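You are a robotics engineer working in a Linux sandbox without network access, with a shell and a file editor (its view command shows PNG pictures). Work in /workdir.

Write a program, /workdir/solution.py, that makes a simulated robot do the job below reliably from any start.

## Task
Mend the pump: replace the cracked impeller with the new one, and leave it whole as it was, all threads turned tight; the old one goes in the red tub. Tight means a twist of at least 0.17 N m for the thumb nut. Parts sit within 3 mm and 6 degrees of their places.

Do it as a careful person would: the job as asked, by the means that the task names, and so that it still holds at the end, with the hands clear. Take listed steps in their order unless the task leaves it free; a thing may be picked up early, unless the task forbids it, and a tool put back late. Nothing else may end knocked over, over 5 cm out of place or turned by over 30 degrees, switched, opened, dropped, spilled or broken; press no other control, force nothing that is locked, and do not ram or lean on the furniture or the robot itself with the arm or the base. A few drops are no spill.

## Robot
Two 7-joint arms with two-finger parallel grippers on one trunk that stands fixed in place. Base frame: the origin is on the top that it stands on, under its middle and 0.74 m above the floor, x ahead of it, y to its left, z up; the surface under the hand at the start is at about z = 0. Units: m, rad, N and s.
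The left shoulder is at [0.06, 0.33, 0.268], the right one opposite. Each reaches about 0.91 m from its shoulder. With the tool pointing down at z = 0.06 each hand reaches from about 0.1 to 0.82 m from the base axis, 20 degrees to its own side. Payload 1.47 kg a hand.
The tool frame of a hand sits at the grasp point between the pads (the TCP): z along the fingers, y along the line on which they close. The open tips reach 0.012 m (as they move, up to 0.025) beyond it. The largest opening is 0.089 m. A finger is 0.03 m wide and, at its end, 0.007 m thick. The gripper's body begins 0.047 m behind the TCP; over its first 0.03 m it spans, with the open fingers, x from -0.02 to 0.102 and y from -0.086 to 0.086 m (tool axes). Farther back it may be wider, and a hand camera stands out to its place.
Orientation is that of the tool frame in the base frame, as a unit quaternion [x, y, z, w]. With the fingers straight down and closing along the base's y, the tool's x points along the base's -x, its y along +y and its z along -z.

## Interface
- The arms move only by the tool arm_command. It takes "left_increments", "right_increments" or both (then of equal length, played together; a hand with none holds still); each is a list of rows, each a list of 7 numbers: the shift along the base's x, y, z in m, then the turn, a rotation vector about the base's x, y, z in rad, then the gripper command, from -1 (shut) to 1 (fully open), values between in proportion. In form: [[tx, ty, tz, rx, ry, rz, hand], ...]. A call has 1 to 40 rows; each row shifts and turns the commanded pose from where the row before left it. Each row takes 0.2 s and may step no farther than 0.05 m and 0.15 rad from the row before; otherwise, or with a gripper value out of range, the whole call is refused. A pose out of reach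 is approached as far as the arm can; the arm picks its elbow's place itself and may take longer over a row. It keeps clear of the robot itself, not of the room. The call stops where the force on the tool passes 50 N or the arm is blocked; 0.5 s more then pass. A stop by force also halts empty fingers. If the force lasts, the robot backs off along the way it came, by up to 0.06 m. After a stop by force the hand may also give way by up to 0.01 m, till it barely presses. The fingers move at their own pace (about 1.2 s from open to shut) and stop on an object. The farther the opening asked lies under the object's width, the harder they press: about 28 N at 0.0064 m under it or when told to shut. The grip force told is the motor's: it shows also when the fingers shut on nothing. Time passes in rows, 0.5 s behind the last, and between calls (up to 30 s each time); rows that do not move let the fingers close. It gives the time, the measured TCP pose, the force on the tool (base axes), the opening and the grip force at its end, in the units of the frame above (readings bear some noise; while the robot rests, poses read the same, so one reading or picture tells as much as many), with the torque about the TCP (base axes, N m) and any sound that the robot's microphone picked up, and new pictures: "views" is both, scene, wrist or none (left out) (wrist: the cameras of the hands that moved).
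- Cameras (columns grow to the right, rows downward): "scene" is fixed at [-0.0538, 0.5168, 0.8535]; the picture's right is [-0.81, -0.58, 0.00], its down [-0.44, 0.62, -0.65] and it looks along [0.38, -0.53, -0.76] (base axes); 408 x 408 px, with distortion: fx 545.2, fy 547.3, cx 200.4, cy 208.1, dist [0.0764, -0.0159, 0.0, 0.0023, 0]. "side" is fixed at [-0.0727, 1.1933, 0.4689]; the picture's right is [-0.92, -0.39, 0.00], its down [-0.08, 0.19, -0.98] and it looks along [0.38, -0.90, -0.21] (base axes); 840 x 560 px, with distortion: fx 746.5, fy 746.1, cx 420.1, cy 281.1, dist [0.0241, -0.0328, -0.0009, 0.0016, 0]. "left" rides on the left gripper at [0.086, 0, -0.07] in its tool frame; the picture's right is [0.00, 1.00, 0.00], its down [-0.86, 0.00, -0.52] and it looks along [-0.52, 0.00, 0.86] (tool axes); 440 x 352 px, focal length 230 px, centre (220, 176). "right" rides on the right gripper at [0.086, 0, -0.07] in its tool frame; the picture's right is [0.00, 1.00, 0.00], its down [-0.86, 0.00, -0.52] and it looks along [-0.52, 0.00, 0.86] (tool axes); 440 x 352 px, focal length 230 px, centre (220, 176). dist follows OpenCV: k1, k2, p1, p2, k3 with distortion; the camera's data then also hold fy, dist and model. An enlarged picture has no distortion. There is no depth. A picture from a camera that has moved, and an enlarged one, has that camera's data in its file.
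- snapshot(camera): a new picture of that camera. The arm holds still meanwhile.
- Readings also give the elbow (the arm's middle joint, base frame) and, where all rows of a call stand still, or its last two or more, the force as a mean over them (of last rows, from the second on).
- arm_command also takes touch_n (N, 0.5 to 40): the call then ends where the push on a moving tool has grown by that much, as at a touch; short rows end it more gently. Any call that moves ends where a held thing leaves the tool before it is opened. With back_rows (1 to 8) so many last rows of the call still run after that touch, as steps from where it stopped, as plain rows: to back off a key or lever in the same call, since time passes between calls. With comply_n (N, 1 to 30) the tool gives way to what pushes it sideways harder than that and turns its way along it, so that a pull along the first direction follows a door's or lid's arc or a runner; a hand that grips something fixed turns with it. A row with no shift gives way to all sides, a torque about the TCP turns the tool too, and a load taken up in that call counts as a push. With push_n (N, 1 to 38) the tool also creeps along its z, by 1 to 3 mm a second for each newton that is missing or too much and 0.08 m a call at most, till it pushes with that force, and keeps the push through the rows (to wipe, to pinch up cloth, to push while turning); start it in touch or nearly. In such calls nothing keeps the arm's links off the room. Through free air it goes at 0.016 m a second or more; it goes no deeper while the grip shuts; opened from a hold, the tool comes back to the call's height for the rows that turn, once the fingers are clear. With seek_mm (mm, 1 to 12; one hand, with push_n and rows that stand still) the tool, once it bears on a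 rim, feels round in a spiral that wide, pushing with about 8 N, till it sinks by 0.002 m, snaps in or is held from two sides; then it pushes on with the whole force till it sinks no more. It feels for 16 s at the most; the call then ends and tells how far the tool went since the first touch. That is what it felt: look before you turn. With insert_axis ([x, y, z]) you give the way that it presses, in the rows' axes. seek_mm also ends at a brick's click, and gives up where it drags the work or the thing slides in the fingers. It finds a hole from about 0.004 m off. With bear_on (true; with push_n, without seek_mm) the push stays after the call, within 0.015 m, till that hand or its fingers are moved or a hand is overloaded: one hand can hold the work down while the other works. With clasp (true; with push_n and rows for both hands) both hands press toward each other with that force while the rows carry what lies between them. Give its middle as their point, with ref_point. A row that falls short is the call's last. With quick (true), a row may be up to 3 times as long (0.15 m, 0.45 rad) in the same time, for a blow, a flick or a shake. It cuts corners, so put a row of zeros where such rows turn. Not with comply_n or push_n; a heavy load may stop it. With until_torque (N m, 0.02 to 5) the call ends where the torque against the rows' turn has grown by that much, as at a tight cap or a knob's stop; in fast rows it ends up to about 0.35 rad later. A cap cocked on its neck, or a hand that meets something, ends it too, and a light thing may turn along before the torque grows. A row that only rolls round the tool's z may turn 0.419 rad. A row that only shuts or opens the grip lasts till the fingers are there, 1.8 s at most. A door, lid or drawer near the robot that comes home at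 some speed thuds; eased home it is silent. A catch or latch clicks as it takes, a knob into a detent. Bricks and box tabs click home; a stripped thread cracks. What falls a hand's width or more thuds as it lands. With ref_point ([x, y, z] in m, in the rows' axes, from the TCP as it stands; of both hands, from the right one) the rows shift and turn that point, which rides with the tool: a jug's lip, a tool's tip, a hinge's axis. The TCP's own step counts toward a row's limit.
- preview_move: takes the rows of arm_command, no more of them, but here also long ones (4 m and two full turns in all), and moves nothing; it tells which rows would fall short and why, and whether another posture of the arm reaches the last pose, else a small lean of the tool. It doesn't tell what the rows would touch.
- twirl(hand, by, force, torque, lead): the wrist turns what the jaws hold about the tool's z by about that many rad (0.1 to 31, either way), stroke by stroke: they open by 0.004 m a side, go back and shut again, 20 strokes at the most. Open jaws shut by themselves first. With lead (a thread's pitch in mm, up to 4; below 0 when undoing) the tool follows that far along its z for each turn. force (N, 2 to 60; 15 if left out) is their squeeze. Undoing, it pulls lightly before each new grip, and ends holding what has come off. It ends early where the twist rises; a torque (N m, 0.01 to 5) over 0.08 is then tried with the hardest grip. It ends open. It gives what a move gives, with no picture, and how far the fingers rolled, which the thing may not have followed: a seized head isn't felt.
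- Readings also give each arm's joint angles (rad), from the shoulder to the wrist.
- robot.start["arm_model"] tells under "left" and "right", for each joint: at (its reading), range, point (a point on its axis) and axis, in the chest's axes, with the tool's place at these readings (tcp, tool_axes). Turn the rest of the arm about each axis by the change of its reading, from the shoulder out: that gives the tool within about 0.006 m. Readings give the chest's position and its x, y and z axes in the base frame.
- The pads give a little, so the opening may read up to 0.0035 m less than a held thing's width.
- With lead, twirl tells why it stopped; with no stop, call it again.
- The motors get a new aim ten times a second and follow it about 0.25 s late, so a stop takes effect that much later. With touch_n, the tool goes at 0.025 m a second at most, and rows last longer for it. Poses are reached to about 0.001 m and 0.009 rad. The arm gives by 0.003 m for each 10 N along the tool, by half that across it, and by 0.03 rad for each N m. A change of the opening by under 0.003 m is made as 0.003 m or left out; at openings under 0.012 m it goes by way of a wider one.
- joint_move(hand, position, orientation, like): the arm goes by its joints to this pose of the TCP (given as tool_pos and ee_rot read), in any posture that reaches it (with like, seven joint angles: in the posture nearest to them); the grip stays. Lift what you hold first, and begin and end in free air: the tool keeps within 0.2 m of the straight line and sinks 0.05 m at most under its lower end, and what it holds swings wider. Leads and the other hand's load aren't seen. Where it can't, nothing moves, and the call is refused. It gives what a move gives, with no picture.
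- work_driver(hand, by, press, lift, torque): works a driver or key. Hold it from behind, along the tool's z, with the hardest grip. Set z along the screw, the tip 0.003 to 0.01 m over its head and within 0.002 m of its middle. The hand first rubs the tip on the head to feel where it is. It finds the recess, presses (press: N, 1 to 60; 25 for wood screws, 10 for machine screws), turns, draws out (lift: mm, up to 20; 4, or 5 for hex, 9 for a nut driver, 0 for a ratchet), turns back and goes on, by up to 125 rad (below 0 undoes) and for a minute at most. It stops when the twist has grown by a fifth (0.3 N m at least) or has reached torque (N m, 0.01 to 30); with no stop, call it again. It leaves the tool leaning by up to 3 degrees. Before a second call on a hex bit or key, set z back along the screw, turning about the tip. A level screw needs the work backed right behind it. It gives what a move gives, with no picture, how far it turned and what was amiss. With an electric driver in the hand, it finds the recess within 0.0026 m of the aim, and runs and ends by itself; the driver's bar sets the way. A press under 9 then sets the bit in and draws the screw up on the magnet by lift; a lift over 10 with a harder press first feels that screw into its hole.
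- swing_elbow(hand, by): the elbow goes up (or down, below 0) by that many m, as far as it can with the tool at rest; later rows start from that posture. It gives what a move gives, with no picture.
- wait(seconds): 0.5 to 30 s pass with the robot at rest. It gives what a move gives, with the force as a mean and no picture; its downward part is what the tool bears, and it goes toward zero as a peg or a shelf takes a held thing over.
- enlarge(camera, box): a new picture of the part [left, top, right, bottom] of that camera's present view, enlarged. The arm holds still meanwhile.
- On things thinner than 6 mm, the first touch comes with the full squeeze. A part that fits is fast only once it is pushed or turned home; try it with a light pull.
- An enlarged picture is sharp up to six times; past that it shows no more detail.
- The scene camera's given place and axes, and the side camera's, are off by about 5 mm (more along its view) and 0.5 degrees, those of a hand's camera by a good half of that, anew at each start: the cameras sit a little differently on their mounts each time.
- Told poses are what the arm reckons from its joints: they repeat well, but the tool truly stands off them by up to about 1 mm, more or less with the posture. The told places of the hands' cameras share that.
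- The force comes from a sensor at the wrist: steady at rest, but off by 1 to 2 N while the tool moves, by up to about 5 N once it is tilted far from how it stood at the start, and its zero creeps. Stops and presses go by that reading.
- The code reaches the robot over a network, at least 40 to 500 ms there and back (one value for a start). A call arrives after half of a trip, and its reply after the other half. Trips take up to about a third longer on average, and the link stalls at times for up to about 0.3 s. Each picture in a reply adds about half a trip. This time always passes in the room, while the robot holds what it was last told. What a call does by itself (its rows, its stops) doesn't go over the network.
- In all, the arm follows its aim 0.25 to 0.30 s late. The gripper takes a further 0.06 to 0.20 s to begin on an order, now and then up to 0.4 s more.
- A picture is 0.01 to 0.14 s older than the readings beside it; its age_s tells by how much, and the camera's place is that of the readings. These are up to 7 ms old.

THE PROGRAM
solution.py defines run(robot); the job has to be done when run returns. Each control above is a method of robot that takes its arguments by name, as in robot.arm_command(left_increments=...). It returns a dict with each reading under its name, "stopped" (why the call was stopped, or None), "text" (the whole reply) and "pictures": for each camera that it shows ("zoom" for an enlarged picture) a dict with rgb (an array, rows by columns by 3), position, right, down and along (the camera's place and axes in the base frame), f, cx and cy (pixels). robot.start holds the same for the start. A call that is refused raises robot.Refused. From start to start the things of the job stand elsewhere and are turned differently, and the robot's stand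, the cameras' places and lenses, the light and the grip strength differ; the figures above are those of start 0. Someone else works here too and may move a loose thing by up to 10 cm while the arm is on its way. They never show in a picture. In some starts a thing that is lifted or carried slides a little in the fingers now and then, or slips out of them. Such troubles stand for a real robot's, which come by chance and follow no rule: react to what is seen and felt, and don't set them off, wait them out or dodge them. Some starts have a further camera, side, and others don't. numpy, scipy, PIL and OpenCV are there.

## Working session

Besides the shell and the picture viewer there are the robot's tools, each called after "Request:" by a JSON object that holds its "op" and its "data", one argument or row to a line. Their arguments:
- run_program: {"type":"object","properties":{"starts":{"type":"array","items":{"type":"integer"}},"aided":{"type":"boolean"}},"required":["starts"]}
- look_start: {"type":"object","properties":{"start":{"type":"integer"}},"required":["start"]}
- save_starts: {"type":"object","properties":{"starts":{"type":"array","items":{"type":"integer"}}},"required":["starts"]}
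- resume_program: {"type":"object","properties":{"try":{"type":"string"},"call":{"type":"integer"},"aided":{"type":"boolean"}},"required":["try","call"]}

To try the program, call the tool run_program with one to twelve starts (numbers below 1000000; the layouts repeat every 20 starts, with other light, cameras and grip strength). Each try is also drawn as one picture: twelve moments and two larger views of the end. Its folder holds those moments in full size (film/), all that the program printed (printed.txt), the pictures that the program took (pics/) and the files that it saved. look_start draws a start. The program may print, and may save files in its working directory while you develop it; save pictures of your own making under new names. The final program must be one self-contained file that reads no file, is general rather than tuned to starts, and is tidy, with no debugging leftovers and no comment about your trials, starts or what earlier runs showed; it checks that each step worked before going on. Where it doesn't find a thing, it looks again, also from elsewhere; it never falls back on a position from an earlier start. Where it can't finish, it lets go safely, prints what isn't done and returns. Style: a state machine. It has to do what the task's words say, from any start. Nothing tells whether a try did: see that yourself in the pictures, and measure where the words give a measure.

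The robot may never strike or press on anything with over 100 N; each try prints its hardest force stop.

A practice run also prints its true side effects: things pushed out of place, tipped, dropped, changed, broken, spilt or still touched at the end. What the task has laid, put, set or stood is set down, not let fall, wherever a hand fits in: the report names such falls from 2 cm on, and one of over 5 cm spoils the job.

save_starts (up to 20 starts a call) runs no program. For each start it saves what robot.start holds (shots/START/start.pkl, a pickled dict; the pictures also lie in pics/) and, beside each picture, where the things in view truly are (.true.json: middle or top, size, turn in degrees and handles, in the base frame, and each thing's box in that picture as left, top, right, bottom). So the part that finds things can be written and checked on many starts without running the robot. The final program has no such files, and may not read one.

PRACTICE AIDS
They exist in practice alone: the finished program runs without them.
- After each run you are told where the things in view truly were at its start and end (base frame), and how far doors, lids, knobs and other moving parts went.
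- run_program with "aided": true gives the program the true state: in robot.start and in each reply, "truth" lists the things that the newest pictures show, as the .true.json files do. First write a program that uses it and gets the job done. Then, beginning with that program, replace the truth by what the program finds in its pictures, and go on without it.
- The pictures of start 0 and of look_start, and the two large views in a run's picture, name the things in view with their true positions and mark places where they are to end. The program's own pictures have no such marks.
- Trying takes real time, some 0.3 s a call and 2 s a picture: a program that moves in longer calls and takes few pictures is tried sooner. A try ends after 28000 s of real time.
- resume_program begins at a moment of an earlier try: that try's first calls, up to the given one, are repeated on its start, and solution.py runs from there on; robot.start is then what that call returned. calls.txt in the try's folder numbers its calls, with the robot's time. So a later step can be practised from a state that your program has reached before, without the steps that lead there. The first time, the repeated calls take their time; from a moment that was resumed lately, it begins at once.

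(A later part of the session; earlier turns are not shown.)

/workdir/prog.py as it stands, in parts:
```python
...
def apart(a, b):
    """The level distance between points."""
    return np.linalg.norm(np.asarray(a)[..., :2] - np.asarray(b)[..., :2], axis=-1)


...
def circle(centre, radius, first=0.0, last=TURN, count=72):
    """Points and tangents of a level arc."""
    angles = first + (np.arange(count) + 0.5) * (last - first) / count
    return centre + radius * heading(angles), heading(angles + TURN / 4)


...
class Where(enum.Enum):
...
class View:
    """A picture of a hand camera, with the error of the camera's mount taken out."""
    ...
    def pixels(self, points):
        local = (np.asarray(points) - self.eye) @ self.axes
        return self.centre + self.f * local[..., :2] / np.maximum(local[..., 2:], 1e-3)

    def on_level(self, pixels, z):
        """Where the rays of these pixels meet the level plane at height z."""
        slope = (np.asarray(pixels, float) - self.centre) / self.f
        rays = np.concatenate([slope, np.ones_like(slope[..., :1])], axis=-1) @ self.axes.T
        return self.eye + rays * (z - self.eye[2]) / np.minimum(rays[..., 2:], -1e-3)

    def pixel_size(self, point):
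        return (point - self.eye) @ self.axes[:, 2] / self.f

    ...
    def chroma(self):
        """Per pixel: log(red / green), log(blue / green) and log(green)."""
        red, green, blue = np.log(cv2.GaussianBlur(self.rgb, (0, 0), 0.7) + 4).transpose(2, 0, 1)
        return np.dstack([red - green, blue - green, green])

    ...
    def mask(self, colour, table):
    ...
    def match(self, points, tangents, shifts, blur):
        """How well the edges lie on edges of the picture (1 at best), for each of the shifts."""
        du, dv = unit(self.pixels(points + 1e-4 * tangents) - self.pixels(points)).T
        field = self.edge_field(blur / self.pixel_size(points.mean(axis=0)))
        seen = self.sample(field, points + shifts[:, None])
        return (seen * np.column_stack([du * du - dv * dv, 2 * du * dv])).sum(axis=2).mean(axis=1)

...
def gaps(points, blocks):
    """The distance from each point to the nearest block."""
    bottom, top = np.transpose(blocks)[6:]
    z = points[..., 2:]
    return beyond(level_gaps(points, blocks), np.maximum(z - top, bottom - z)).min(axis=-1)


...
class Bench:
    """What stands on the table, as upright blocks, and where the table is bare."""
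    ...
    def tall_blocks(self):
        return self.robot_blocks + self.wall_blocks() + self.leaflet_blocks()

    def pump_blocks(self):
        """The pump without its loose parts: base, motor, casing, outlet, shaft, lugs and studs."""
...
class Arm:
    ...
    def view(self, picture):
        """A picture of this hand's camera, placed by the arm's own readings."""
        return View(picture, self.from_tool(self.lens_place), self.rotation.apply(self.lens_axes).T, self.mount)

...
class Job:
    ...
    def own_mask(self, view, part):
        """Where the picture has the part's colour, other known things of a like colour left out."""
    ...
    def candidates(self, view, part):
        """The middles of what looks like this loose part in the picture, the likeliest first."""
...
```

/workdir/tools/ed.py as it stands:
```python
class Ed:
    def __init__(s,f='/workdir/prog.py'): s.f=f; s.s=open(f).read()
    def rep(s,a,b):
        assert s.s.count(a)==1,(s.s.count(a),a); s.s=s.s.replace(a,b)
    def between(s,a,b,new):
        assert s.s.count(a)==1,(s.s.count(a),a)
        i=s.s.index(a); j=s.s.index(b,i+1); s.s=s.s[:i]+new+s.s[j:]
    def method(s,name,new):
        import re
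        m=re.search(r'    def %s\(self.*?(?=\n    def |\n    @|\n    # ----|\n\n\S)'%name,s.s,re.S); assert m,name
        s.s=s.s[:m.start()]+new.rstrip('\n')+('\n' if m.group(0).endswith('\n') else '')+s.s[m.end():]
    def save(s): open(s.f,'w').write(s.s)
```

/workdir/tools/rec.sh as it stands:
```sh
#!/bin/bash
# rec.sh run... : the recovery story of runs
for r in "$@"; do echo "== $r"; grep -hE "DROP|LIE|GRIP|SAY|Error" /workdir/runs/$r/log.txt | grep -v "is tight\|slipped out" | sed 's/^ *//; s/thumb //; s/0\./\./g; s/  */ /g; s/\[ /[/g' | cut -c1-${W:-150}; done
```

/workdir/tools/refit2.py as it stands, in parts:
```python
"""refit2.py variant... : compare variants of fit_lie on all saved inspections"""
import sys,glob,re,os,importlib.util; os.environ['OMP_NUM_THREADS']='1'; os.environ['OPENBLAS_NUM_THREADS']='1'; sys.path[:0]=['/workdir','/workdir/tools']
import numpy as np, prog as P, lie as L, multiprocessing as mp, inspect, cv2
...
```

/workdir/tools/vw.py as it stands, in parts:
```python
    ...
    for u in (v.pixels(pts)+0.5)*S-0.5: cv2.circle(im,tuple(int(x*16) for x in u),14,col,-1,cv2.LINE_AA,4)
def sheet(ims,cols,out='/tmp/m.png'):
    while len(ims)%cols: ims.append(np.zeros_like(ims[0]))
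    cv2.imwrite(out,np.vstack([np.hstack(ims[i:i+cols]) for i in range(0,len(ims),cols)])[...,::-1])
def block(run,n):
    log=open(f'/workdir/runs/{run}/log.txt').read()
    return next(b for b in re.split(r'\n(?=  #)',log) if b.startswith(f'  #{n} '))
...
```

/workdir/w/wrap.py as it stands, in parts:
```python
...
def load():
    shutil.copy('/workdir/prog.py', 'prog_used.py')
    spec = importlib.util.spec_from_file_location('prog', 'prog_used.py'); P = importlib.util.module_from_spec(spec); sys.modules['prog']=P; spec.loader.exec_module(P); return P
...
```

Request:
{"op": "run_program", "data": {
  "starts": [19,26,32,33],
  "aided": true
}}

```text
start 19: the program ran to its end; ended at 2792 s after 1693 calls; force stops 0; side effects: none; picture: runs/048_start19/film.png
truly, at the start (base frame, m): new impeller middle [0.377, 0.014, 0.018], turned -127.0 degrees; inlet plate middle [0.274, 0.15, 0.097], turned -90.0 degrees; pump cover middle [0.287, 0.15, 0.116], turned -90.0 degrees; thumb nut middle [0.326, 0.15, 0.11], turned -90.0 degrees; thumb nut middle [0.248, 0.195, 0.11], turned -90.0 degrees; thumb nut middle [0.248, 0.105, 0.11], turned -90.0 degrees; cracked impeller middle [0.274, 0.15, 0.088], turned -90.0 degrees; red tub top [0.226, -0.19, 0.004], turned -57.0 degrees; leaflet middle [0.576, 0.141, 0.133], turned -78.0 degrees; red tub middle [0.226, -0.19, 0.018], turned -57.0 degrees
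truly, at the end (base frame, m): new impeller middle [0.274, 0.151, 0.088], turned -91.0 degrees; inlet plate middle [0.274, 0.15, 0.097], turned 5.0 degrees; pump cover middle [0.287, 0.149, 0.116], turned -91.0 degrees; thumb nut middle [0.326, 0.15, 0.11], turned -119.0 degrees; thumb nut middle [0.248, 0.195, 0.11], turned 26.0 degrees; thumb nut middle [0.248, 0.105, 0.11], turned 48.0 degrees; cracked impeller middle [0.226, -0.194, 0.022], turned 157.0 degrees; red tub top [0.226, -0.19, 0.004], turned -57.0 degrees; red tub middle [0.226, -0.19, 0.018], turned -57.0 degrees
497:PICK_UP: the cracked impeller is not seen where it should be / 943:SET_ASIDE: the arm fell short of its aim

start 26: the program ran to its end; ended at 3232 s after 2120 calls; force stops 0; side effects: hk impeller old was dropped, not set down; picture: runs/048_start26/film.png
truly, at the start (base frame, m): new impeller middle [0.102, 0.071, 0.018], turned -144.0 degrees; inlet plate middle [0.274, 0.05, 0.097], turned -90.0 degrees; pump cover middle [0.287, 0.05, 0.116], turned -90.0 degrees; thumb nut middle [0.326, 0.05, 0.11], turned -90.0 degrees; thumb nut middle [0.248, 0.095, 0.11], turned -90.0 degrees; thumb nut middle [0.248, 0.005, 0.11], turned -90.0 degrees; red tub top [0.297, -0.133, 0.004], turned -152.0 degrees; leaflet middle [0.586, -0.055, 0.133], turned -81.0 degrees; red tub middle [0.297, -0.133, 0.018], turned -152.0 degrees
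truly, at the end (base frame, m): new impeller middle [0.066, 0.036, 0.015], turned 103.0 degrees; inlet plate middle [0.319, 0.203, 0.013], turned -88.0 degrees; pump cover middle [0.423, -0.411, 0.023], turned 167.0 degrees; thumb nut middle [0.421, -0.019, 0.009], turned 82.0 degrees; thumb nut middle [0.269, 0.21, 0.009], turned 6.0 degrees; thumb nut middle [0.14, -0.055, 0.009], turned 11.0 degrees; cracked impeller middle [0.283, -0.162, 0.022], turned -49.0 degrees; red tub top [0.295, -0.136, 0.004], turned -151.0 degrees; red tub middle [0.295, -0.136, 0.018], turned -151.0 degrees; leaflet middle [0.586, -0.055, 0.133], turned -81.0 degrees
TRIEVE: the fingers did not close on the new impeller / 730x2:RETRIEVE: no hand can get at the new impeller / 2120:Not finished: the new impeller was not found.

start 32: the program ran to its end; ended at 2298 s after 1379 calls; force stops 0; side effects: none; picture: runs/048_start32/film.png
truly, at the start (base frame, m): new impeller middle [0.405, -0.044, 0.018], turned 48.0 degrees; inlet plate middle [0.324, 0.1, 0.097], turned -90.0 degrees; pump cover middle [0.337, 0.1, 0.116], turned -90.0 degrees; thumb nut middle [0.376, 0.1, 0.11], turned -90.0 degrees; thumb nut middle [0.298, 0.145, 0.11], turned -90.0 degrees; thumb nut middle [0.298, 0.055, 0.11], turned -90.0 degrees; cracked impeller middle [0.324, 0.1, 0.088], turned -90.0 degrees; red tub top [0.222, -0.154, 0.004], turned -80.0 degrees; red tub middle [0.222, -0.154, 0.018], turned -80.0 degrees; leaflet middle [0.646, 0.128, 0.133], turned -92.0 degrees
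truly, at the end (base frame, m): new impeller middle [0.534, 0.18, 0.015], turned 5.0 degrees; inlet plate middle [0.487, 0.121, 0.013], turned -113.0 degrees; pump cover middle [0.453, -0.216, 0.023], turned 129.0 degrees; thumb nut middle [0.475, 0.045, 0.009], turned 70.0 degrees; thumb nut middle [0.161, 0.11, 0.009], turned 13.0 degrees; thumb nut middle [0.185, 0.021, 0.009], turned -36.0 degrees; cracked impeller middle [0.222, -0.158, 0.022], turned 115.0 degrees; red tub top [0.219, -0.155, 0.004], turned -80.0 degrees; red tub middle [0.219, -0.155, 0.018], turned -80.0 degrees
1379:Not finished: the new impeller was not found.

start 33: the program ran to its end; ended at 2601 s after 1425 calls; force stops 0; side effects: none; picture: runs/048_start33/film.png
truly, at the start (base frame, m): new impeller middle [0.163, 0.009, 0.018], turned 167.0 degrees; inlet plate middle [0.224, 0.2, 0.097], turned -90.0 degrees; pump cover middle [0.237, 0.2, 0.116], turned -90.0 degrees; thumb nut middle [0.276, 0.2, 0.11], turned -90.0 degrees; thumb nut middle [0.198, 0.245, 0.11], turned -90.0 degrees; thumb nut middle [0.198, 0.155, 0.11], turned -90.0 degrees; red tub top [0.236, -0.16, 0.004], turned -90.0 degrees; leaflet middle [0.518, 0.163, 0.133], turned -103.0 degrees; red tub middle [0.236, -0.16, 0.018], turned -90.0 degrees
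truly, at the end (base frame, m): new impeller middle [0.224, 0.2, 0.088], turned 90.0 degrees; inlet plate middle [0.225, 0.2, 0.097], turned -3.0 degrees; pump cover middle [0.218, 0.189, 0.116], turned 150.0 degrees; thumb nut middle [0.276, 0.2, 0.11], turned 57.0 degrees; thumb nut middle [0.198, 0.245, 0.11], turned -2.0 degrees; thumb nut middle [0.198, 0.155, 0.11], turned 138.0 degrees; cracked impeller middle [0.237, -0.162, 0.022], turned 129.0 degrees; red tub top [0.236, -0.16, 0.004], turned -90.0 degrees; red tub middle [0.236, -0.16, 0.018], turned -90.0 degrees
835:PICK_UP: the inlet plate is not seen where it should be
```

```bash
cd /workdir && W=150 tools/rec.sh 048_start32 | sed -n '1,200p' | awk '/DROP new/{f=1} f' | head -30; W=150 tools/rec.sh 048_start26 | awk '/DROP cracked/{f=1} f' | head -44
```

```text
DROP new impeller #401 at [.352 .048 .182]
LIE IMPELLER #424 n=3 mid=[.275 .127 .061] vote=[-1. -5. -9.] tilt=148 s=.21 truth nut err=[113.7 17.4 52.2] tilt=0 3s
LIE IMPELLER #455 n=3 mid=[.194 .137 .14 ] vote=[-12. -19. 16.] tilt=108 s=.19 truth nut err=[32.9 26.7 131.4] tilt=0 3s
LIE IMPELLER #481 n=3 mid=[.211 .053 .08 ] vote=[6. -6. 5.] tilt=107 s=.14 truth nut err=[26.3 31.5 71. ] tilt=0 3s
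LIE IMPELLER #499 n=3 mid=[.273 .088 .052] vote=[-4. -12. 1.] tilt=91 s=.27 truth nut err=[87.5 67. 42.8] tilt=0 3s
LIE IMPELLER #523 n=3 mid=[.018 .139 .017] vote=[-4. -3. -13.] tilt=145 s=.01 truth nut err=[-142.8 29.3 8.2] tilt=0 3s
LIE IMPELLER #555 n=3 mid=[.186 .099 .115] vote=[2. -14. 23.] tilt=114 s=.20 truth nut err=[24.8 -1.6 106. ] tilt=0 3s
LIE IMPELLER #580 n=3 mid=[.266 .094 .064] vote=[-14. -2. -6.] tilt=92 s=.22 truth nut err=[105.2 -15.6 55.1] tilt=0 4s
LIE IMPELLER #604 n=3 mid=[.017 .133 .019] vote=[-18. 3. -31.] tilt=152 s=.01 truth nut err=[-144.1 22.7 1. ] tilt=0 4s
LIE IMPELLER #631 n=3 mid=[-.038 -.065 .001] vote=[-14. -9. -23.] tilt=1 s=-.69 truth nut err=[-222.8 -85.8 -7.5] tilt=0 3s
LIE IMPELLER #663 n=3 mid=[-.067 -.081 -.024] vote=[. 2. -23.] tilt=119 s=-1.74 truth nut err=[-251.9 -101.9 -33.3] tilt=0 3s
LIE IMPELLER #700 n=3 mid=[-.079 -.093 -.048] vote=[-19. 13. -23.] tilt=140 s=-3.10 truth nut err=[-263.8 -113.7 -56.6] tilt=0 3s
LIE IMPELLER #722 n=3 mid=[.231 .068 .038] vote=[17. 5. 26.] tilt=100 s=.29 truth nut err=[45.7 47.2 29.1] tilt=0 3s
LIE IMPELLER #747 n=3 mid=[-.038 -.068 .001] vote=[-19. -8. -23.] tilt=1 s=-.69 truth nut err=[-222.6 -89.1 -7.5] tilt=0 3s
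LIE IMPELLER #783 n=3 mid=[.212 .127 .074] vote=[17. -. 26.] tilt=108 s=.21 truth nut err=[51.1 16.7 65. ] tilt=0 4s
LIE IMPELLER #813 n=3 mid=[-.071 -.08 -.028] vote=[-9. 5. -23.] tilt=117 s=-1.89 truth nut err=[-255.9 -101.1 -36.9] tilt=0 3s
LIE IMPELLER #844 n=3 mid=[.186 .179 .131] vote=[-16. 16. 1.] tilt=146 s=.15 truth nut err=[25. 68.8 122.1] tilt=0 3s
LIE IMPELLER #869 n=3 mid=[-.013 .12 .024] vote=[19. 5. -17.] tilt=134 s=.13 truth nut err=[-173.8 1.1 14.6] tilt=0 3s
LIE IMPELLER #888 n=3 mid=[.27 .092 .047] vote=[-3. -11. 8.] tilt=90 s=.24 truth nut err=[109.3 -18. 37.6] tilt=0 3s
LIE IMPELLER #914 n=3 mid=[-.03 -.074 .009] vote=[-13. -3. -23.] tilt=1 s=-.29 truth nut err=[-215.1 -95.1 .5] tilt=0 3s
LIE IMPELLER #945 n=3 mid=[.183 .21 .152] vote=[14. 11. 11.] tilt=167 s=.09 truth nut err=[22.5 99.5 142.6] tilt=0 3s
LIE IMPELLER #975 n=3 mid=[.249 .081 .058] vote=[-8. 3. 4.] tilt=130 s=.17 truth nut err=[64.4 59.6 49.3] tilt=0 3s
LIE IMPELLER #1010 n=3 mid=[-.077 -.094 -.036] vote=[-9. 11. -23.] tilt=119 s=-2.34 truth nut err=[-261.9 -115.4 -45.2] tilt=0 3s
LIE IMPELLER #1041 n=3 mid=[.199 .187 .142] vote=[21. -7. -3.] tilt=104 s=.18 truth nut err=[37.7 77. 133.5] tilt=0 4s
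LIE IMPELLER #1084 n=3 mid=[-.077 -.078 -.037] vote=[-2. -. -23.] tilt=122 s=-2.38 truth nut err=[-262.3 -98.6 -45.7] tilt=0 3s
LIE IMPELLER #1115 n=3 mid=[.262 .085 .102] vote=[6. 2. -17.] tilt=144 s=.18 truth nut err=[77.1 63.6 93.2] tilt=0 3s
LIE IMPELLER #1145 n=3 mid=[-.04 -.071 .005] vote=[-17. -4. -32.] tilt=21 s=-.82 truth nut err=[-225. -92.1 -3.7] tilt=0 3s
LIE IMPELLER #1176 n=3 mid=[.199 .057 .102] vote=[9. -9. 22.] tilt=111 s=.24 truth nut err=[14.2 35.6 92.6] tilt=0 3s
LIE IMPELLER #1206 n=3 mid=[-.02 .119 .019] vote=[3. -1. -17.] tilt=7 s=.03 truth nut err=[-181.4 9.2 1. ] tilt=0 3s
LIE IMPELLER #1250 n=3 mid=[-.035 .125 .001] vote=[5. -. -23.] tilt=1 s=-.74 truth nut err=[-195.9 14.5 -7.5] tilt=0 3s
DROP cracked impeller #335 at [.294 -.099 .182]
LIE IMPELLER #359 n=3 mid=[.284 -.162 .022] vote=[. . -4.] tilt=1 s=.44 truth cracked impeller err=[.7 .2 . ] tilt=0 3s
DROP new impeller #384 at [.23 .055 .182]
LIE IMPELLER #420 n=3 mid=[.131 .057 .152] vote=[19. 15. -1.] tilt=111 s=.18 truth new impeller err=[63.5 19.8 136.6] tilt=114 3s
LIE IMPELLER #469 n=3 mid=[.013 .037 .029] vote=[-11. 16. 15.] tilt=144 s=.24 truth new impeller err=[-53.7 -.1 14.3] tilt=114 3s
LIE IMPELLER #488 n=3 mid=[.212 .022 .044] vote=[9. 3. 21.] tilt=78 s=.32 truth nut err=[72.1 77.2 34.7] tilt=0 3s
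GRIP right #491 cost=.36 yaw=-3.14 lean=0>40 w=46-46 tcp=[.193 .022 .058]
SAY RETRIEVE: the fingers did not close on the new impeller
LIE IMPELLER #528 n=3 mid=[.225 .045 .024] vote=[-1. -7. -16.] tilt=14 s=.16 truth nut err=[85.4 99.6 14.8] tilt=0 3s
LIE IMPELLER #571 n=3 mid=[.214 .065 .083] vote=[-9. 16. 1.] tilt=125 s=.18 truth nut err=[74. 12.3 74.3] tilt=0 3s
LIE IMPELLER #629 n=3 mid=[.149 .008 .147] vote=[22. -9. 4.] tilt=106 s=.22 truth nut err=[8.9 63.1 138.3] tilt=0 4s
LIE IMPELLER #654 n=3 mid=[.327 .083 .208] vote=[-1. -1. 17.] tilt=120 s=.23 truth inlet plate err=[7.7 -12. 195.4] tilt=0 4s
LIE IMPELLER #681 n=3 mid=[.08 .044 .04 ] vote=[-4. -9. 6.] tilt=132 s=.18 truth new impeller err=[13.3 6.8 24.9] tilt=114 3s
LIE IMPELLER #730 n=3 mid=[.235 .049 .029] vote=[4. -1. -1.] tilt=87 s=.33 truth nut err=[95.2 103.6 19.9] tilt=0 3s
GRIP right #730 None
GRIP right #730 None
SAY RETRIEVE: no hand can get at the new impeller
LIE IMPELLER #750 n=3 mid=[.224 .022 .046] vote=[-2. 8. 19.] tilt=96 s=.24 truth nut err=[83.6 77.1 37.5] tilt=0 4s
LIE IMPELLER #771 n=2 mid=[.073 .043 .025] vote=[-1. -5. 9.] tilt=111 s=.47 truth new impeller err=[6.3 5.9 9.8] tilt=114 2s
GRIP right #775 cost=.41 yaw=-2.62 lean=-35>50 w=16-16 tcp=[.094 .055 .034]
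SAY RETRIEVE: the fingers did not close on the new impeller
LIE IMPELLER #902 n=3 mid=[.149 .045 .06 ] vote=[13. 21. 2.] tilt=123 s=.18 truth new impeller err=[83.1 8.7 44.9] tilt=114 4s
LIE IMPELLER #928 n=3 mid=[.162 .167 .209] vote=[6. -9. .] tilt=94 s=.21 truth nut err=[-106.9 -42.8 20.4] tilt=0 4s
LIE IMPELLER #954 n=3 mid=[.297 -.026 .18 ] vote=[-8. -5. 2.] tilt=80 s=.14 truth red tub err=[1.8 11. 162.5] tilt=0 3s
LIE IMPELLER #994 n=3 mid=[.167 .007 .163] vote=[-6. -11. -.] tilt=169 s=.14 truth nut err=[27.4 62. 154.1] tilt=0 3s
LIE IMPELLER #1024 n=3 mid=[-.122 .139 -.067] vote=[6. -1. -23.] tilt=138 s=-4.19 truth new impeller err=[-188.3 103.3 -82.3] tilt=114 3s
LIE IMPELLER #1090 n=3 mid=[.234 .069 .064] vote=[4. 8. -4.] tilt=104 s=.18 truth nut err=[-34.6 -14.6 54.9] tilt=0 3s
LIE IMPELLER #1140 n=3 mid=[.192 .055 .132] vote=[3. -. 4.] tilt=122 s=.16 truth nut err=[52.2 11. 123.3] tilt=0 3s
LIE IMPELLER #1171 n=3 mid=[.157 .02 .083] vote=[13. -6. 31.] tilt=111 s=.30 truth nut err=[16.5 75. 74.1] tilt=0 3s
LIE IMPELLER #1210 n=3 mid=[.332 .005 .198] vote=[7. -13. 26.] tilt=124 s=.27 truth nut err=[-89.3 23.7 189.4] tilt=0 4s
LIE IMPELLER #1249 n=3 mid=[.202 .053 .109] vote=[7. 13. 15.] tilt=81 s=.18 truth nut err=[62.5 108.2 10.2] tilt=0 3s
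LIE IMPELLER #1284 n=3 mid=[.226 .068 .023] vote=[1. 7. 12.] tilt=106 s=.31 truth nut err=[-42.7 -142.2 14.5] tilt=0 3s
LIE IMPELLER #1340 n=3 mid=[-.062 .123 .023] vote=[14. -15. -21.] tilt=14 s=.05 truth new impeller err=[-128.2 86.6 8.4] tilt=114 3s
LIE IMPELLER #1366 n=3 mid=[.227 .05 .021] vote=[8. -11. -17.] tilt=105 s=.36 truth nut err=[86.6 105.4 12.3] tilt=0 3s
GRIP right #1366 None
GRIP right #1366 None
SAY RETRIEVE: no hand can get at the new impeller
LIE IMPELLER #1422 n=3 mid=[.007 .046 .029] vote=[-5. 9. 22.] tilt=128 s=.21 truth new impeller err=[-58.6 9.9 14.3] tilt=114 3s
LIE IMPELLER #1471 n=3 mid=[.18 .042 .134] vote=[-2. 7. -6.] tilt=155 s=.17 truth nut err=[39.6 96.5 125.2] tilt=0 3s
LIE IMPELLER #1502 n=3 mid=[.239 .097 .125] vote=[-14. -1. 7.] tilt=125 s=.11 truth nut err=[-3. -113. 116.2] tilt=0 3s
LIE IMPELLER #1529 n=3 mid=[.131 .056 .109] vote=[15. 11. 12.] tilt=118 s=.22 truth new impeller err=[64.5 19.6 93.7] tilt=114 3s
LIE IMPELLER #1564 n=3 mid=[.131 .001 .13 ] vote=[9. 1. 2.] tilt=113 s=.21 truth nut err=[-9.5 56.2 12.7] tilt=0 4s
LIE IMPELLER #1599 n=3 mid=[.202 .093 .109] vote=[-7. 16. 17.] tilt=175 s=.19 truth nut err=[-67. -117.3 10.4] tilt=0 3s
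LIE IMPELLER #1624 n=3 mid=[.156 .149 .134] vote=[1. 4. 17.] tilt=131 s=.12 truth nut err=[-112.6 -61. 124.9] tilt=0 3s
```

```bash
cd /workdir && cat > tools/cand.py <<'E'
"""cand.py run job_n first last part : candidates in the snapshots between these calls -> /tmp/m.png"""
import sys,pickle,re; sys.path[:0]=['/workdir','/workdir/tools']
import numpy as np, cv2, prog as P, ld
run,jn,a,b,name=sys.argv[1],*map(int,sys.argv[2:5]),sys.argv[5]
j=ld.job(run,jn); part=next(p for p in j.parts if name in p.name and p.where is P.Where.ASTRAY); T=[]
for l in open(f'/workdir/runs/{run}/log.txt'):
    m=re.match(r'  #(\d+) snapshot',l)
    if m and a<=int(m.group(1))<=b:
        d=pickle.load(open(f'/workdir/runs/{run}/view_{m.group(1)}.pkl','rb')); v=P.View(d,d['eye'],d['axes'],d['mount'])
        im=np.asarray(d['rgb'])[...,::-1].copy(); mk=j.own_mask(v,part)>0; im[mk]=(im[mk]*.4+np.array([255,0,255])*.6).astype(np.uint8)
        for i,c in enumerate(j.candidates(v,part)):
            u=v.pixels(c).astype(int); cv2.circle(im,tuple(map(int,u)),9,(0,255,0),1); cv2.putText(im,str(i),(int(u[0])+9,int(u[1])),0,.45,(0,255,0),1)
        cv2.putText(im,m.group(1),(5,20),0,.6,(0,255,255),2); T.append(im)
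T=T[:6]; T+=[0*T[0]]*(-len(T)%3)
cv2.imwrite('/tmp/m.png',np.vstack([np.hstack(T[i:i+3]) for i in range(0,len(T),3)]))
E
ls runs/048_start32/job_* runs/048_start26/job_* | sed 's/.*job_//; s/.pkl//' | sort -n | tr '\n' ' '; grep -h "snapshot" runs/048_start32/log.txt | awk '{printf "%s ",$1}'; python3 tools/cand.py 048_start32 404 404 700 new
```

```text
26 26 61 71 73 83 108 120 123 133 158 168 176 186 206 208 213 215 240 240 255 256 273 274 290 291 300 300 315 318 322 333 340 358 359 378 379 389 397 406 497 732 782 1368 #6 #10 #218 #261 #327 #365 #379 #384 #411 #429 #486 #529 #636 #668 #672 #705 #709 #752 #757 #788 #818 #875 #919 #950 #981 #1015 #1046 #1089 #1120 #1150 #1181 #1212 #1283 #1331 #1335 #1339 #1343 #1375 Traceback (most recent call last):
  File "/workdir/tools/cand.py", line 5, in <module>
    j=ld.job(run,jn); part=next(p for p in j.parts if name in p.name and p.where is P.Where.ASTRAY); T=[]
  File "/workdir/tools/ld.py", line 4, in job
    Pk,Un=wrap.pickler(P,None); return Un(open(f'/workdir/runs/{run}/job_{n}.pkl','rb')).load()
                                          ~~~~^^^^^^^^^^^^^^^^^^^^^^^^^^^^^^^^^^^^^^^^^
FileNotFoundError: [Errno 2] No such file or directory: '/workdir/runs/048_start32/job_404.pkl'
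```

```bash
cd /workdir && python3 tools/cand.py 048_start32 406 404 675 new
```

```text
(no output)
```

View /tmp/m.png

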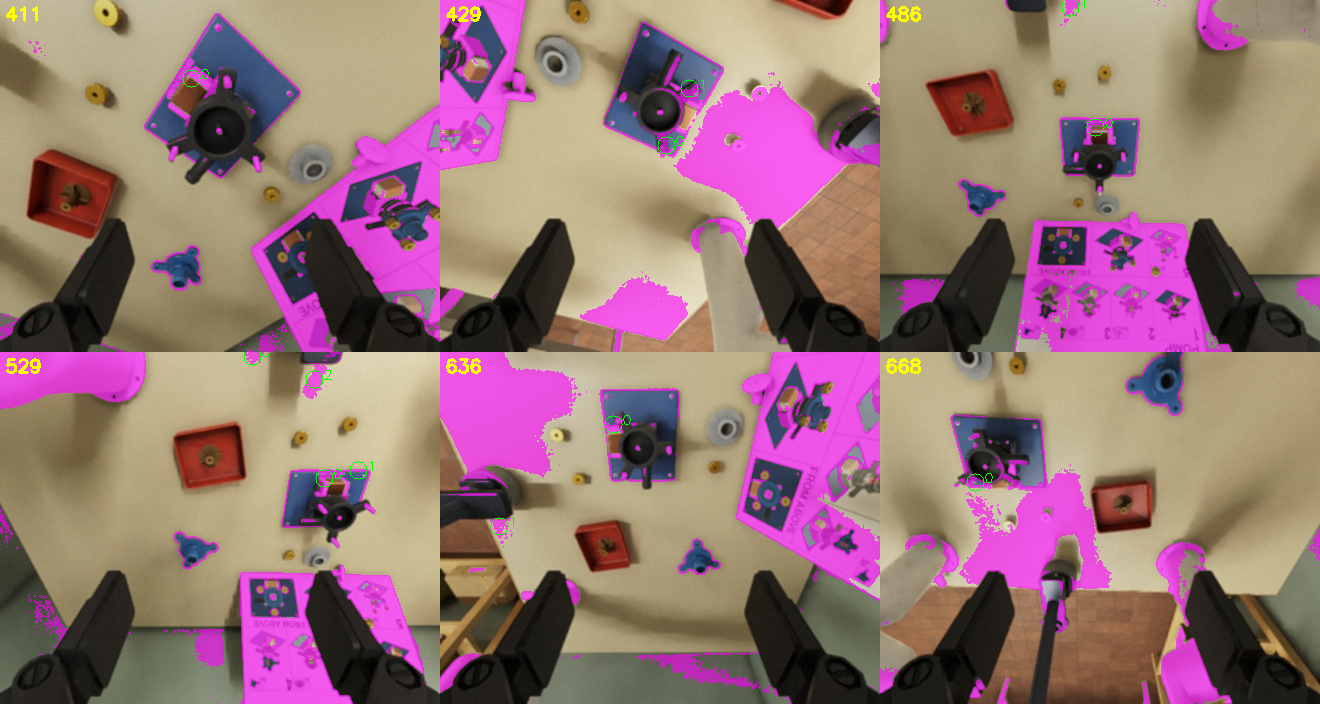

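```bash
cd /workdir && python3 tools/cand.py 048_start26 389 389 900 new; cp /tmp/m.png /tmp/m1.png; cat tools/lie.py | head -20; python3 tools/lie.py 048_start26 681 771
```

```text
"""lie.py run n [run n ...] : refit and draw the inspections"""
import sys,pickle,time; sys.path[:0]=['/workdir','/workdir/tools']
import numpy as np, cv2, prog as P, vw
from scipy.spatial.transform import Rotation as R
def load(run,n):
    d=pickle.load(open(f'/workdir/runs/{run}/lie_{n}.pkl','rb')); return d,[vw.view(run,k) for k in d['views']]
def pic(v,kind,place,lie,W=256):
    S=W/v.rgb.shape[1]; im=cv2.resize(v.rgb.astype(np.uint8),None,fx=S,fy=S,interpolation=cv2.INTER_AREA)
    vw.draw(im,v,place+lie.apply(kind.all_edges(lie.inv().apply(v.eye-place))[0]),S); return cv2.resize(im,(W,int(W*.8)))
if __name__=='__main__':
    ims=[]
    for a in sys.argv[1:]:
        if 'start' in a: run=a; continue
        d,vs=load(run,int(a)); row=[pic(v,getattr(P,d['kind']),d['place'],R.from_quat(d['lie']),212) for v in vs]
        ims+=row+[0*row[0]]*(3-len(row))
    vw.sheet(ims,6)
```

View /tmp/m1.png

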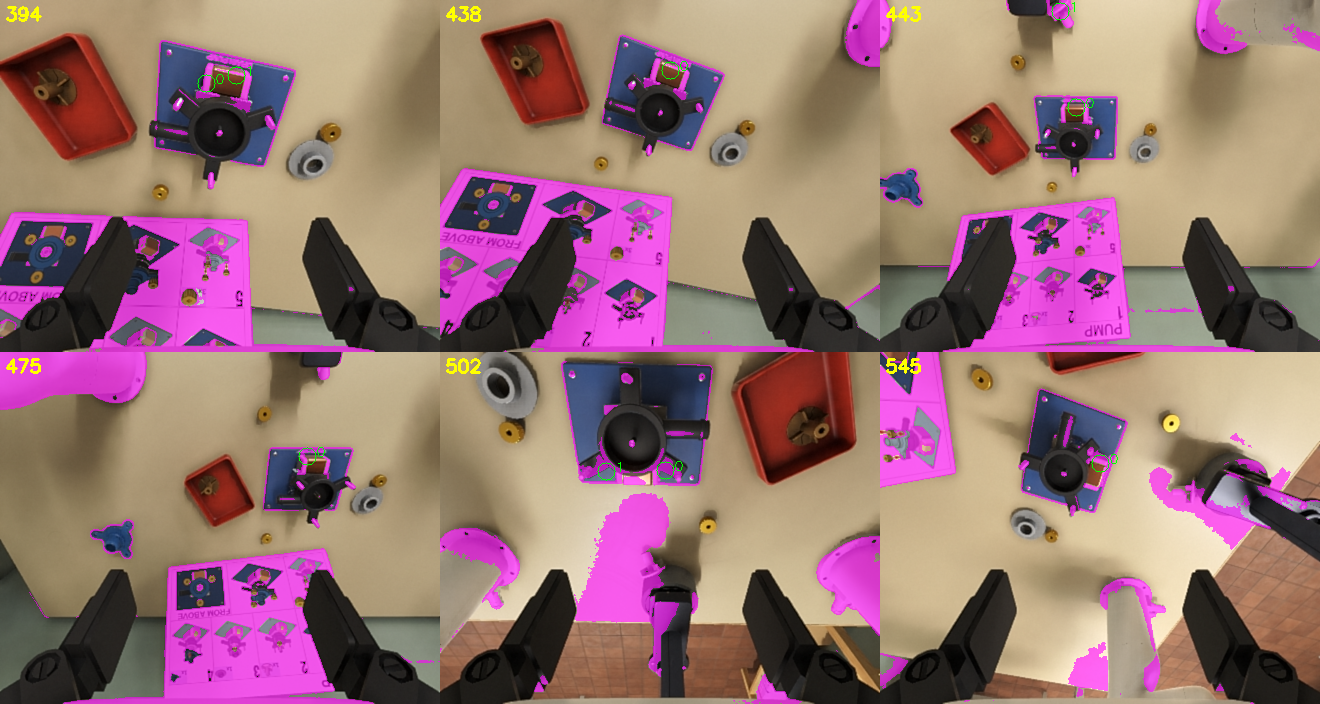

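View /tmp/m.png

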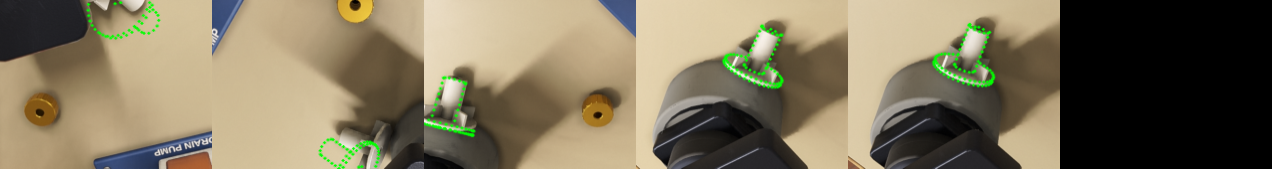

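```bash
cd /workdir && cp prog.py /tmp/prog_old.py && python3 - <<'E'
import sys; sys.path.insert(0,'tools')
from ed import Ed
e=Ed()
e.rep("""    def blobs(self, mask, z):
""","""    def pale_spots(self, width):
        \"\"\"What is paler than the ground round it and narrower than this: no glare, and no leaflet.\"\"\"
        side = int(np.clip(width / self.pixel_size(self.on_level(self.centre, 0.0)), 15, 251)) | 1
        blueness = cv2.GaussianBlur(self.chroma()[..., 1], (0, 0), 1.0)
        return cv2.morphologyEx(blueness, cv2.MORPH_TOPHAT, np.ones((side, side), np.uint8)) > 0.09

    def blobs(self, mask, z):
""")
e.rep("""        mask = view.mask(part.colour, self.table)
        others =""","""        mask = view.mask(part.colour, self.table)
        if part.colour == 'pale':
            mask &= view.pale_spots(2.5 * part.kind.size)
        others =""")
e.save()
E
cat > /tmp/ev.py <<'E'
import sys,pickle,re,glob,importlib.util; sys.path[:0]=['/workdir','/workdir/tools']
import numpy as np, cv2, prog as P, ld
from multiprocessing import Pool
def one(run):
    jobs=sorted(int(f.split('_')[-1][:-4]) for f in glob.glob(f'runs/{run}/job_*')); out=[]
    for l in open(f'runs/{run}/log.txt'):
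        m=re.match(r'  #(\d+) snapshot',l)
        if not m: continue
        n=int(m.group(1)); d=pickle.load(open(f'runs/{run}/view_{n}.pkl','rb'))
        j=ld.job(run,max([k for k in jobs if k<=n],default=jobs[0]))
        for part,name in ((j.new,'new impeller'),(j.plate,'inlet plate')):
            t=[t for t in d['truth'] if t['name']==name and t['centre'][2]<.03]
            if not t: continue
            c=np.array(t[0]['centre']); v=P.View(d,d['eye'],d['axes'],d['mount']); u=v.pixels(c)
            if not(15<u[0]<425 and 10<u[1]<215) or P.apart(c,v.eye)>.45: continue
            r=[]
            for spots in (lambda s,w:True, SP):
                P.View.pale_spots=spots; C=j.candidates(v,part); e=[P.apart(x,c) for x in C]
                r+=[min(e,default=1),sum(x>.025 for x in e)]
            out.append((run,n,name,*r))
    return out
SP=P.View.pale_spots
if __name__=='__main__':
    R=sum(Pool(8).map(one,[r[5:] for r in sorted(glob.glob('runs/04[578]_*'))]),[])
    A=np.array([r[3:] for r in R]); print(len(A),'recall old/new',(A[:,0]<.02).mean(),(A[:,2]<.02).mean(),'false',A[:,1].mean(),A[:,3].mean(),'median err',np.median(A[:,0]),np.median(A[:,2]))
    print('lost',[(r[0][2:],r[1],r[2][:3]) for r in R if r[3]<.02<r[5]]); print('still',[(r[0][2:],r[1],r[2][:3]) for r in R if r[3]>.02<r[5]])
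E
nproc; python3 /tmp/ev.py
```

```text
2
295 recall old/new 0.7796610169491526 0.7864406779661017 false 0.9898305084745763 0.5694915254237288 median err 0.004762637305734682 0.005182119317393067
lost [('7_start11', 10, 'new'), ('7_start13', 72, 'new'), ('8_start26', 443, 'new'), ('8_start26', 836, 'new'), ('8_start26', 872, 'new'), ('8_start26', 1315, 'new'), ('8_start26', 1396, 'new'), ('8_start26', 1677, 'new'), ('8_start26', 1713, 'new'), ('8_start26', 1926, 'new'), ('8_start26', 1980, 'new')]
still [('7_start15', 263, 'new'), ('8_start19', 223, 'new'), ('8_start19', 228, 'new'), ('8_start19', 259, 'new'), ('8_start19', 264, 'new'), ('8_start19', 268, 'new'), ('8_start19', 272, 'new'), ('8_start19', 280, 'new'), ('8_start19', 288, 'new'), ('8_start19', 293, 'new'), ('8_start26', 475, 'new'), ('8_start26', 502, 'new'), ('8_start26', 545, 'new'), ('8_start26', 576, 'new'), ('8_start26', 595, 'new'), ('8_start26', 599, 'new'), ('8_start26', 603, 'new'), ('8_start26', 694, 'new'), ('8_start26', 698, 'new'), ('8_start26', 716, 'new'), ('8_start26', 737, 'new'), ('8_start26', 788, 'new'), ('8_start26', 818, 'new'), ('8_start26', 854, 'new'), ('8_start26', 876, 'new'), ('8_start26', 968, 'new'), ('8_start26', 1029, 'new'), ('8_start26', 1059, 'new'), ('8_start26', 1064, 'new'), ('8_start26', 1096, 'new'), ('8_start26', 1114, 'new'), ('8_start26', 1145, 'new'), ('8_start26', 1223, 'new'), ('8_start26', 1259, 'new'), ('8_start26', 1289, 'new'), ('8_start26', 1307, 'new'), ('8_start26', 1311, 'new'), ('8_start26', 1373, 'new'), ('8_start26', 1427, 'new'), ('8_start26', 1445, 'new'), ('8_start26', 1476, 'new'), ('8_start26', 1569, 'new'), ('8_start26', 1573, 'new'), ('8_start26', 1717, 'new'), ('8_start26', 1809, 'new'), ('8_start26', 1813, 'new'), ('8_start26', 1869, 'new'),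 ('8_start26', 1984, 'new'), ('8_start26', 2002, 'new'), ('8_start26', 2006, 'new'), ('8_start26', 2072, 'new'), ('8_start26', 2090, 'new')]
```

```bash
cd /workdir && cat > /tmp/cr.py <<'E'
import sys,pickle,re,glob; sys.path[:0]=['/workdir','/workdir/tools']
import numpy as np, cv2, prog as P, ld
T=[]
for a in sys.argv[1:]:
    if 'start' in a: run=a; continue
    n=int(a); jobs=sorted(int(f.split('_')[-1][:-4]) for f in glob.glob(f'runs/{run}/job_*'))
    d=pickle.load(open(f'runs/{run}/view_{n}.pkl','rb')); j=ld.job(run,max([k for k in jobs if k<=n],default=jobs[0]))
    c=np.array([t for t in d['truth'] if t['name']=='new impeller'][0]['centre']); v=P.View(d,d['eye'],d['axes'],d['mount']); u=v.pixels(c)
    im=np.asarray(d['rgb'])[...,::-1].copy(); ov=im.copy(); mk=j.own_mask(v,j.new)>0; ov[mk]=(255,0,255)
    for x in j.candidates(v,j.new): cv2.circle(ov,tuple(map(int,v.pixels(x))),2,(0,255,0),-1)
    f=lambda i: cv2.resize(cv2.getRectSubPix(i,(70,70),tuple(map(float,u))),(150,150),interpolation=cv2.INTER_NEAREST)
    t=np.vstack([f(im),f(ov)]); cv2.putText(t,a,(2,14),0,.5,(0,0,255),1); T.append(t)
cv2.imwrite('/tmp/m.png',np.hstack(T))
E
python3 /tmp/cr.py 047_start11 10 047_start13 72 047_start15 263 048_start19 223 048_start26 443 502 545 576 048_start32 411
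```

```text
(no output)
```

View /tmp/m.png

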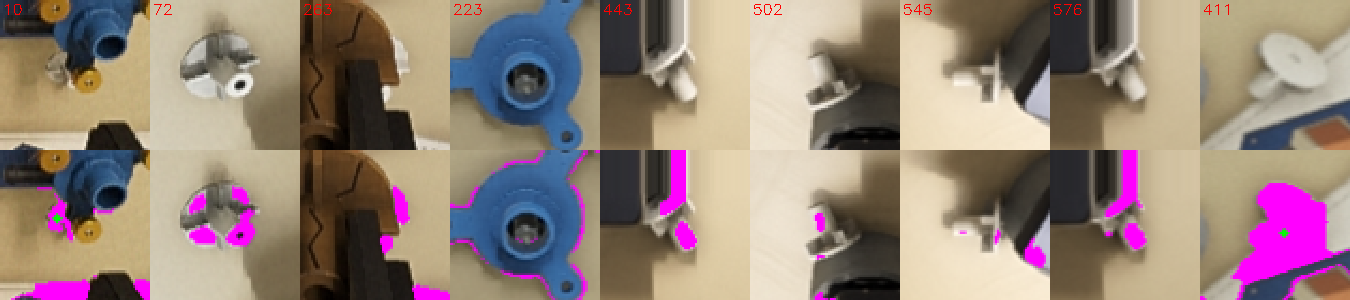

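```bash
cd /workdir && python3 - <<'E'
import sys; sys.path.insert(0,'tools')
from ed import Ed
e=Ed()
e.rep("""        \"\"\"Where the picture has the part's colour, other known things of a like colour left out.\"\"\"
""","""        \"\"\"Where the picture has the part's colour (2 in pale spots), known things of a like colour left out.\"\"\"
""")
e.rep("mask &= view.pale_spots(2.5 * part.kind.size)","mask += mask & view.pale_spots(2.5 * part.kind.size)")
e.method('candidates','''    def candidates(self, view, part, least_share):
        """The middles of what looks like this loose part in the picture, the likeliest first."""
        kind, mask, found = part.kind, self.own_mask(view, part), []
        for level in range(mask.max()):
            for middle, area, _ in view.blobs(np.uint8(mask > level), 0.4 * kind.height):
                ray = np.linspace(view.eye, middle, 120)
                clear = np.cumprod(gaps(ray, self.bench.pump_blocks()) > 0).sum()
                middle = ray[max(clear - 3, 0)] if clear < len(ray) else middle
                share = area * (clear / len(ray)) ** 2 / (np.pi * kind.size ** 2)
                in_sight = (gaps(ray[:clear], self.bench.tall_blocks()).min(initial=1.0) > 0
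                            and apart(middle, view.eye) < 0.5)
                if least_share < share < 3 and in_sight and -0.08 < middle[0] < 0.68 and abs(middle[1]) < 0.65:
                    doubt = abs(share - 1) if part.place is None else apart(middle, part.place)
                    found.append((doubt + 0.05 * level + 0.2 * (clear < len(ray)), middle))
        return [middle for _, middle in sorted(found, key=lambda candidate: candidate[0])]
''')
e.rep("for middle in self.candidates(view, part):","for middle in self.candidates(view, part, 0.2):")
e.rep("""            for guess in self.candidates(view, part)[:4] + [part.seat + part.kind.middle] * (count == 1):
""","""            for guess in self.candidates(view, part, 0.12)[:6] + [part.seat + part.kind.middle] * (count == 1):
""")
e.save()
E
cat > /tmp/ev2.py <<'E'
import sys,pickle,re,glob; sys.path[:0]=['/workdir','/workdir/tools']
import numpy as np, prog as P, ld
from scipy.spatial.transform import Rotation as R
rows=[]
for f in sorted(glob.glob('runs/04[2-8]_*/lie_*.pkl')):
    run=f.split('/')[1]; d=pickle.load(open(f,'rb'))
    if d['score']<.28 or d['near'] is None: continue
    m=[l for l in open(f'runs/{run}/log.txt') if 'MOUNT' in l]
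    if not m: continue
    b=P.Bench([(0,.3),(0,-.3)]); b.pump=np.array(m[0].split('] [')[1].strip(' ]\n').split(),float)
    k=getattr(P,d['kind']); lie=R.from_quat(d['lie']); c=d['place']+lie.apply(k.cloud)
    err=np.linalg.norm(d['place']+lie.apply([0,0,-k.height/2])-d['near']['centre'])
    pb=b.pump_blocks(); rows.append((err<.022,run[2:],f.split('_')[-1][:-4],d['kind'][:3],round(d['score'],2),round((P.gaps(c,pb[:3])<-.003).mean(),2),round(P.gaps(c,pb).min()*1e3),round(c[:,2].min()*1e3),round(err*1e3)))
print(len(rows))
for r in rows:
    if not r[0] or r[5]>0 or (r[7]>3 and r[6]>3) or r[4]<.36: print(*r)
E
python3 /tmp/ev2.py
```

```text
104
True 8_start19 308 COV 0.5 0.0 8 8 13
False 8_start19 771 IMP 0.29 0.02 -6 23 100
False 8_start26 1171 IMP 0.3 0.0 35 66 107
False 8_start26 1284 IMP 0.31 0.39 -18 6 149
False 8_start26 1366 IMP 0.36 0.49 -19 3 137
True 8_start26 359 IMP 0.44 0.0 105 4 1
False 8_start26 488 IMP 0.32 0.03 -10 17 111
False 8_start26 730 IMP 0.33 0.92 -21 5 142
True 8_start26 771 IMP 0.47 0.0 114 9 13
False 8_start32 722 IMP 0.29 0.0 10 18 72
```

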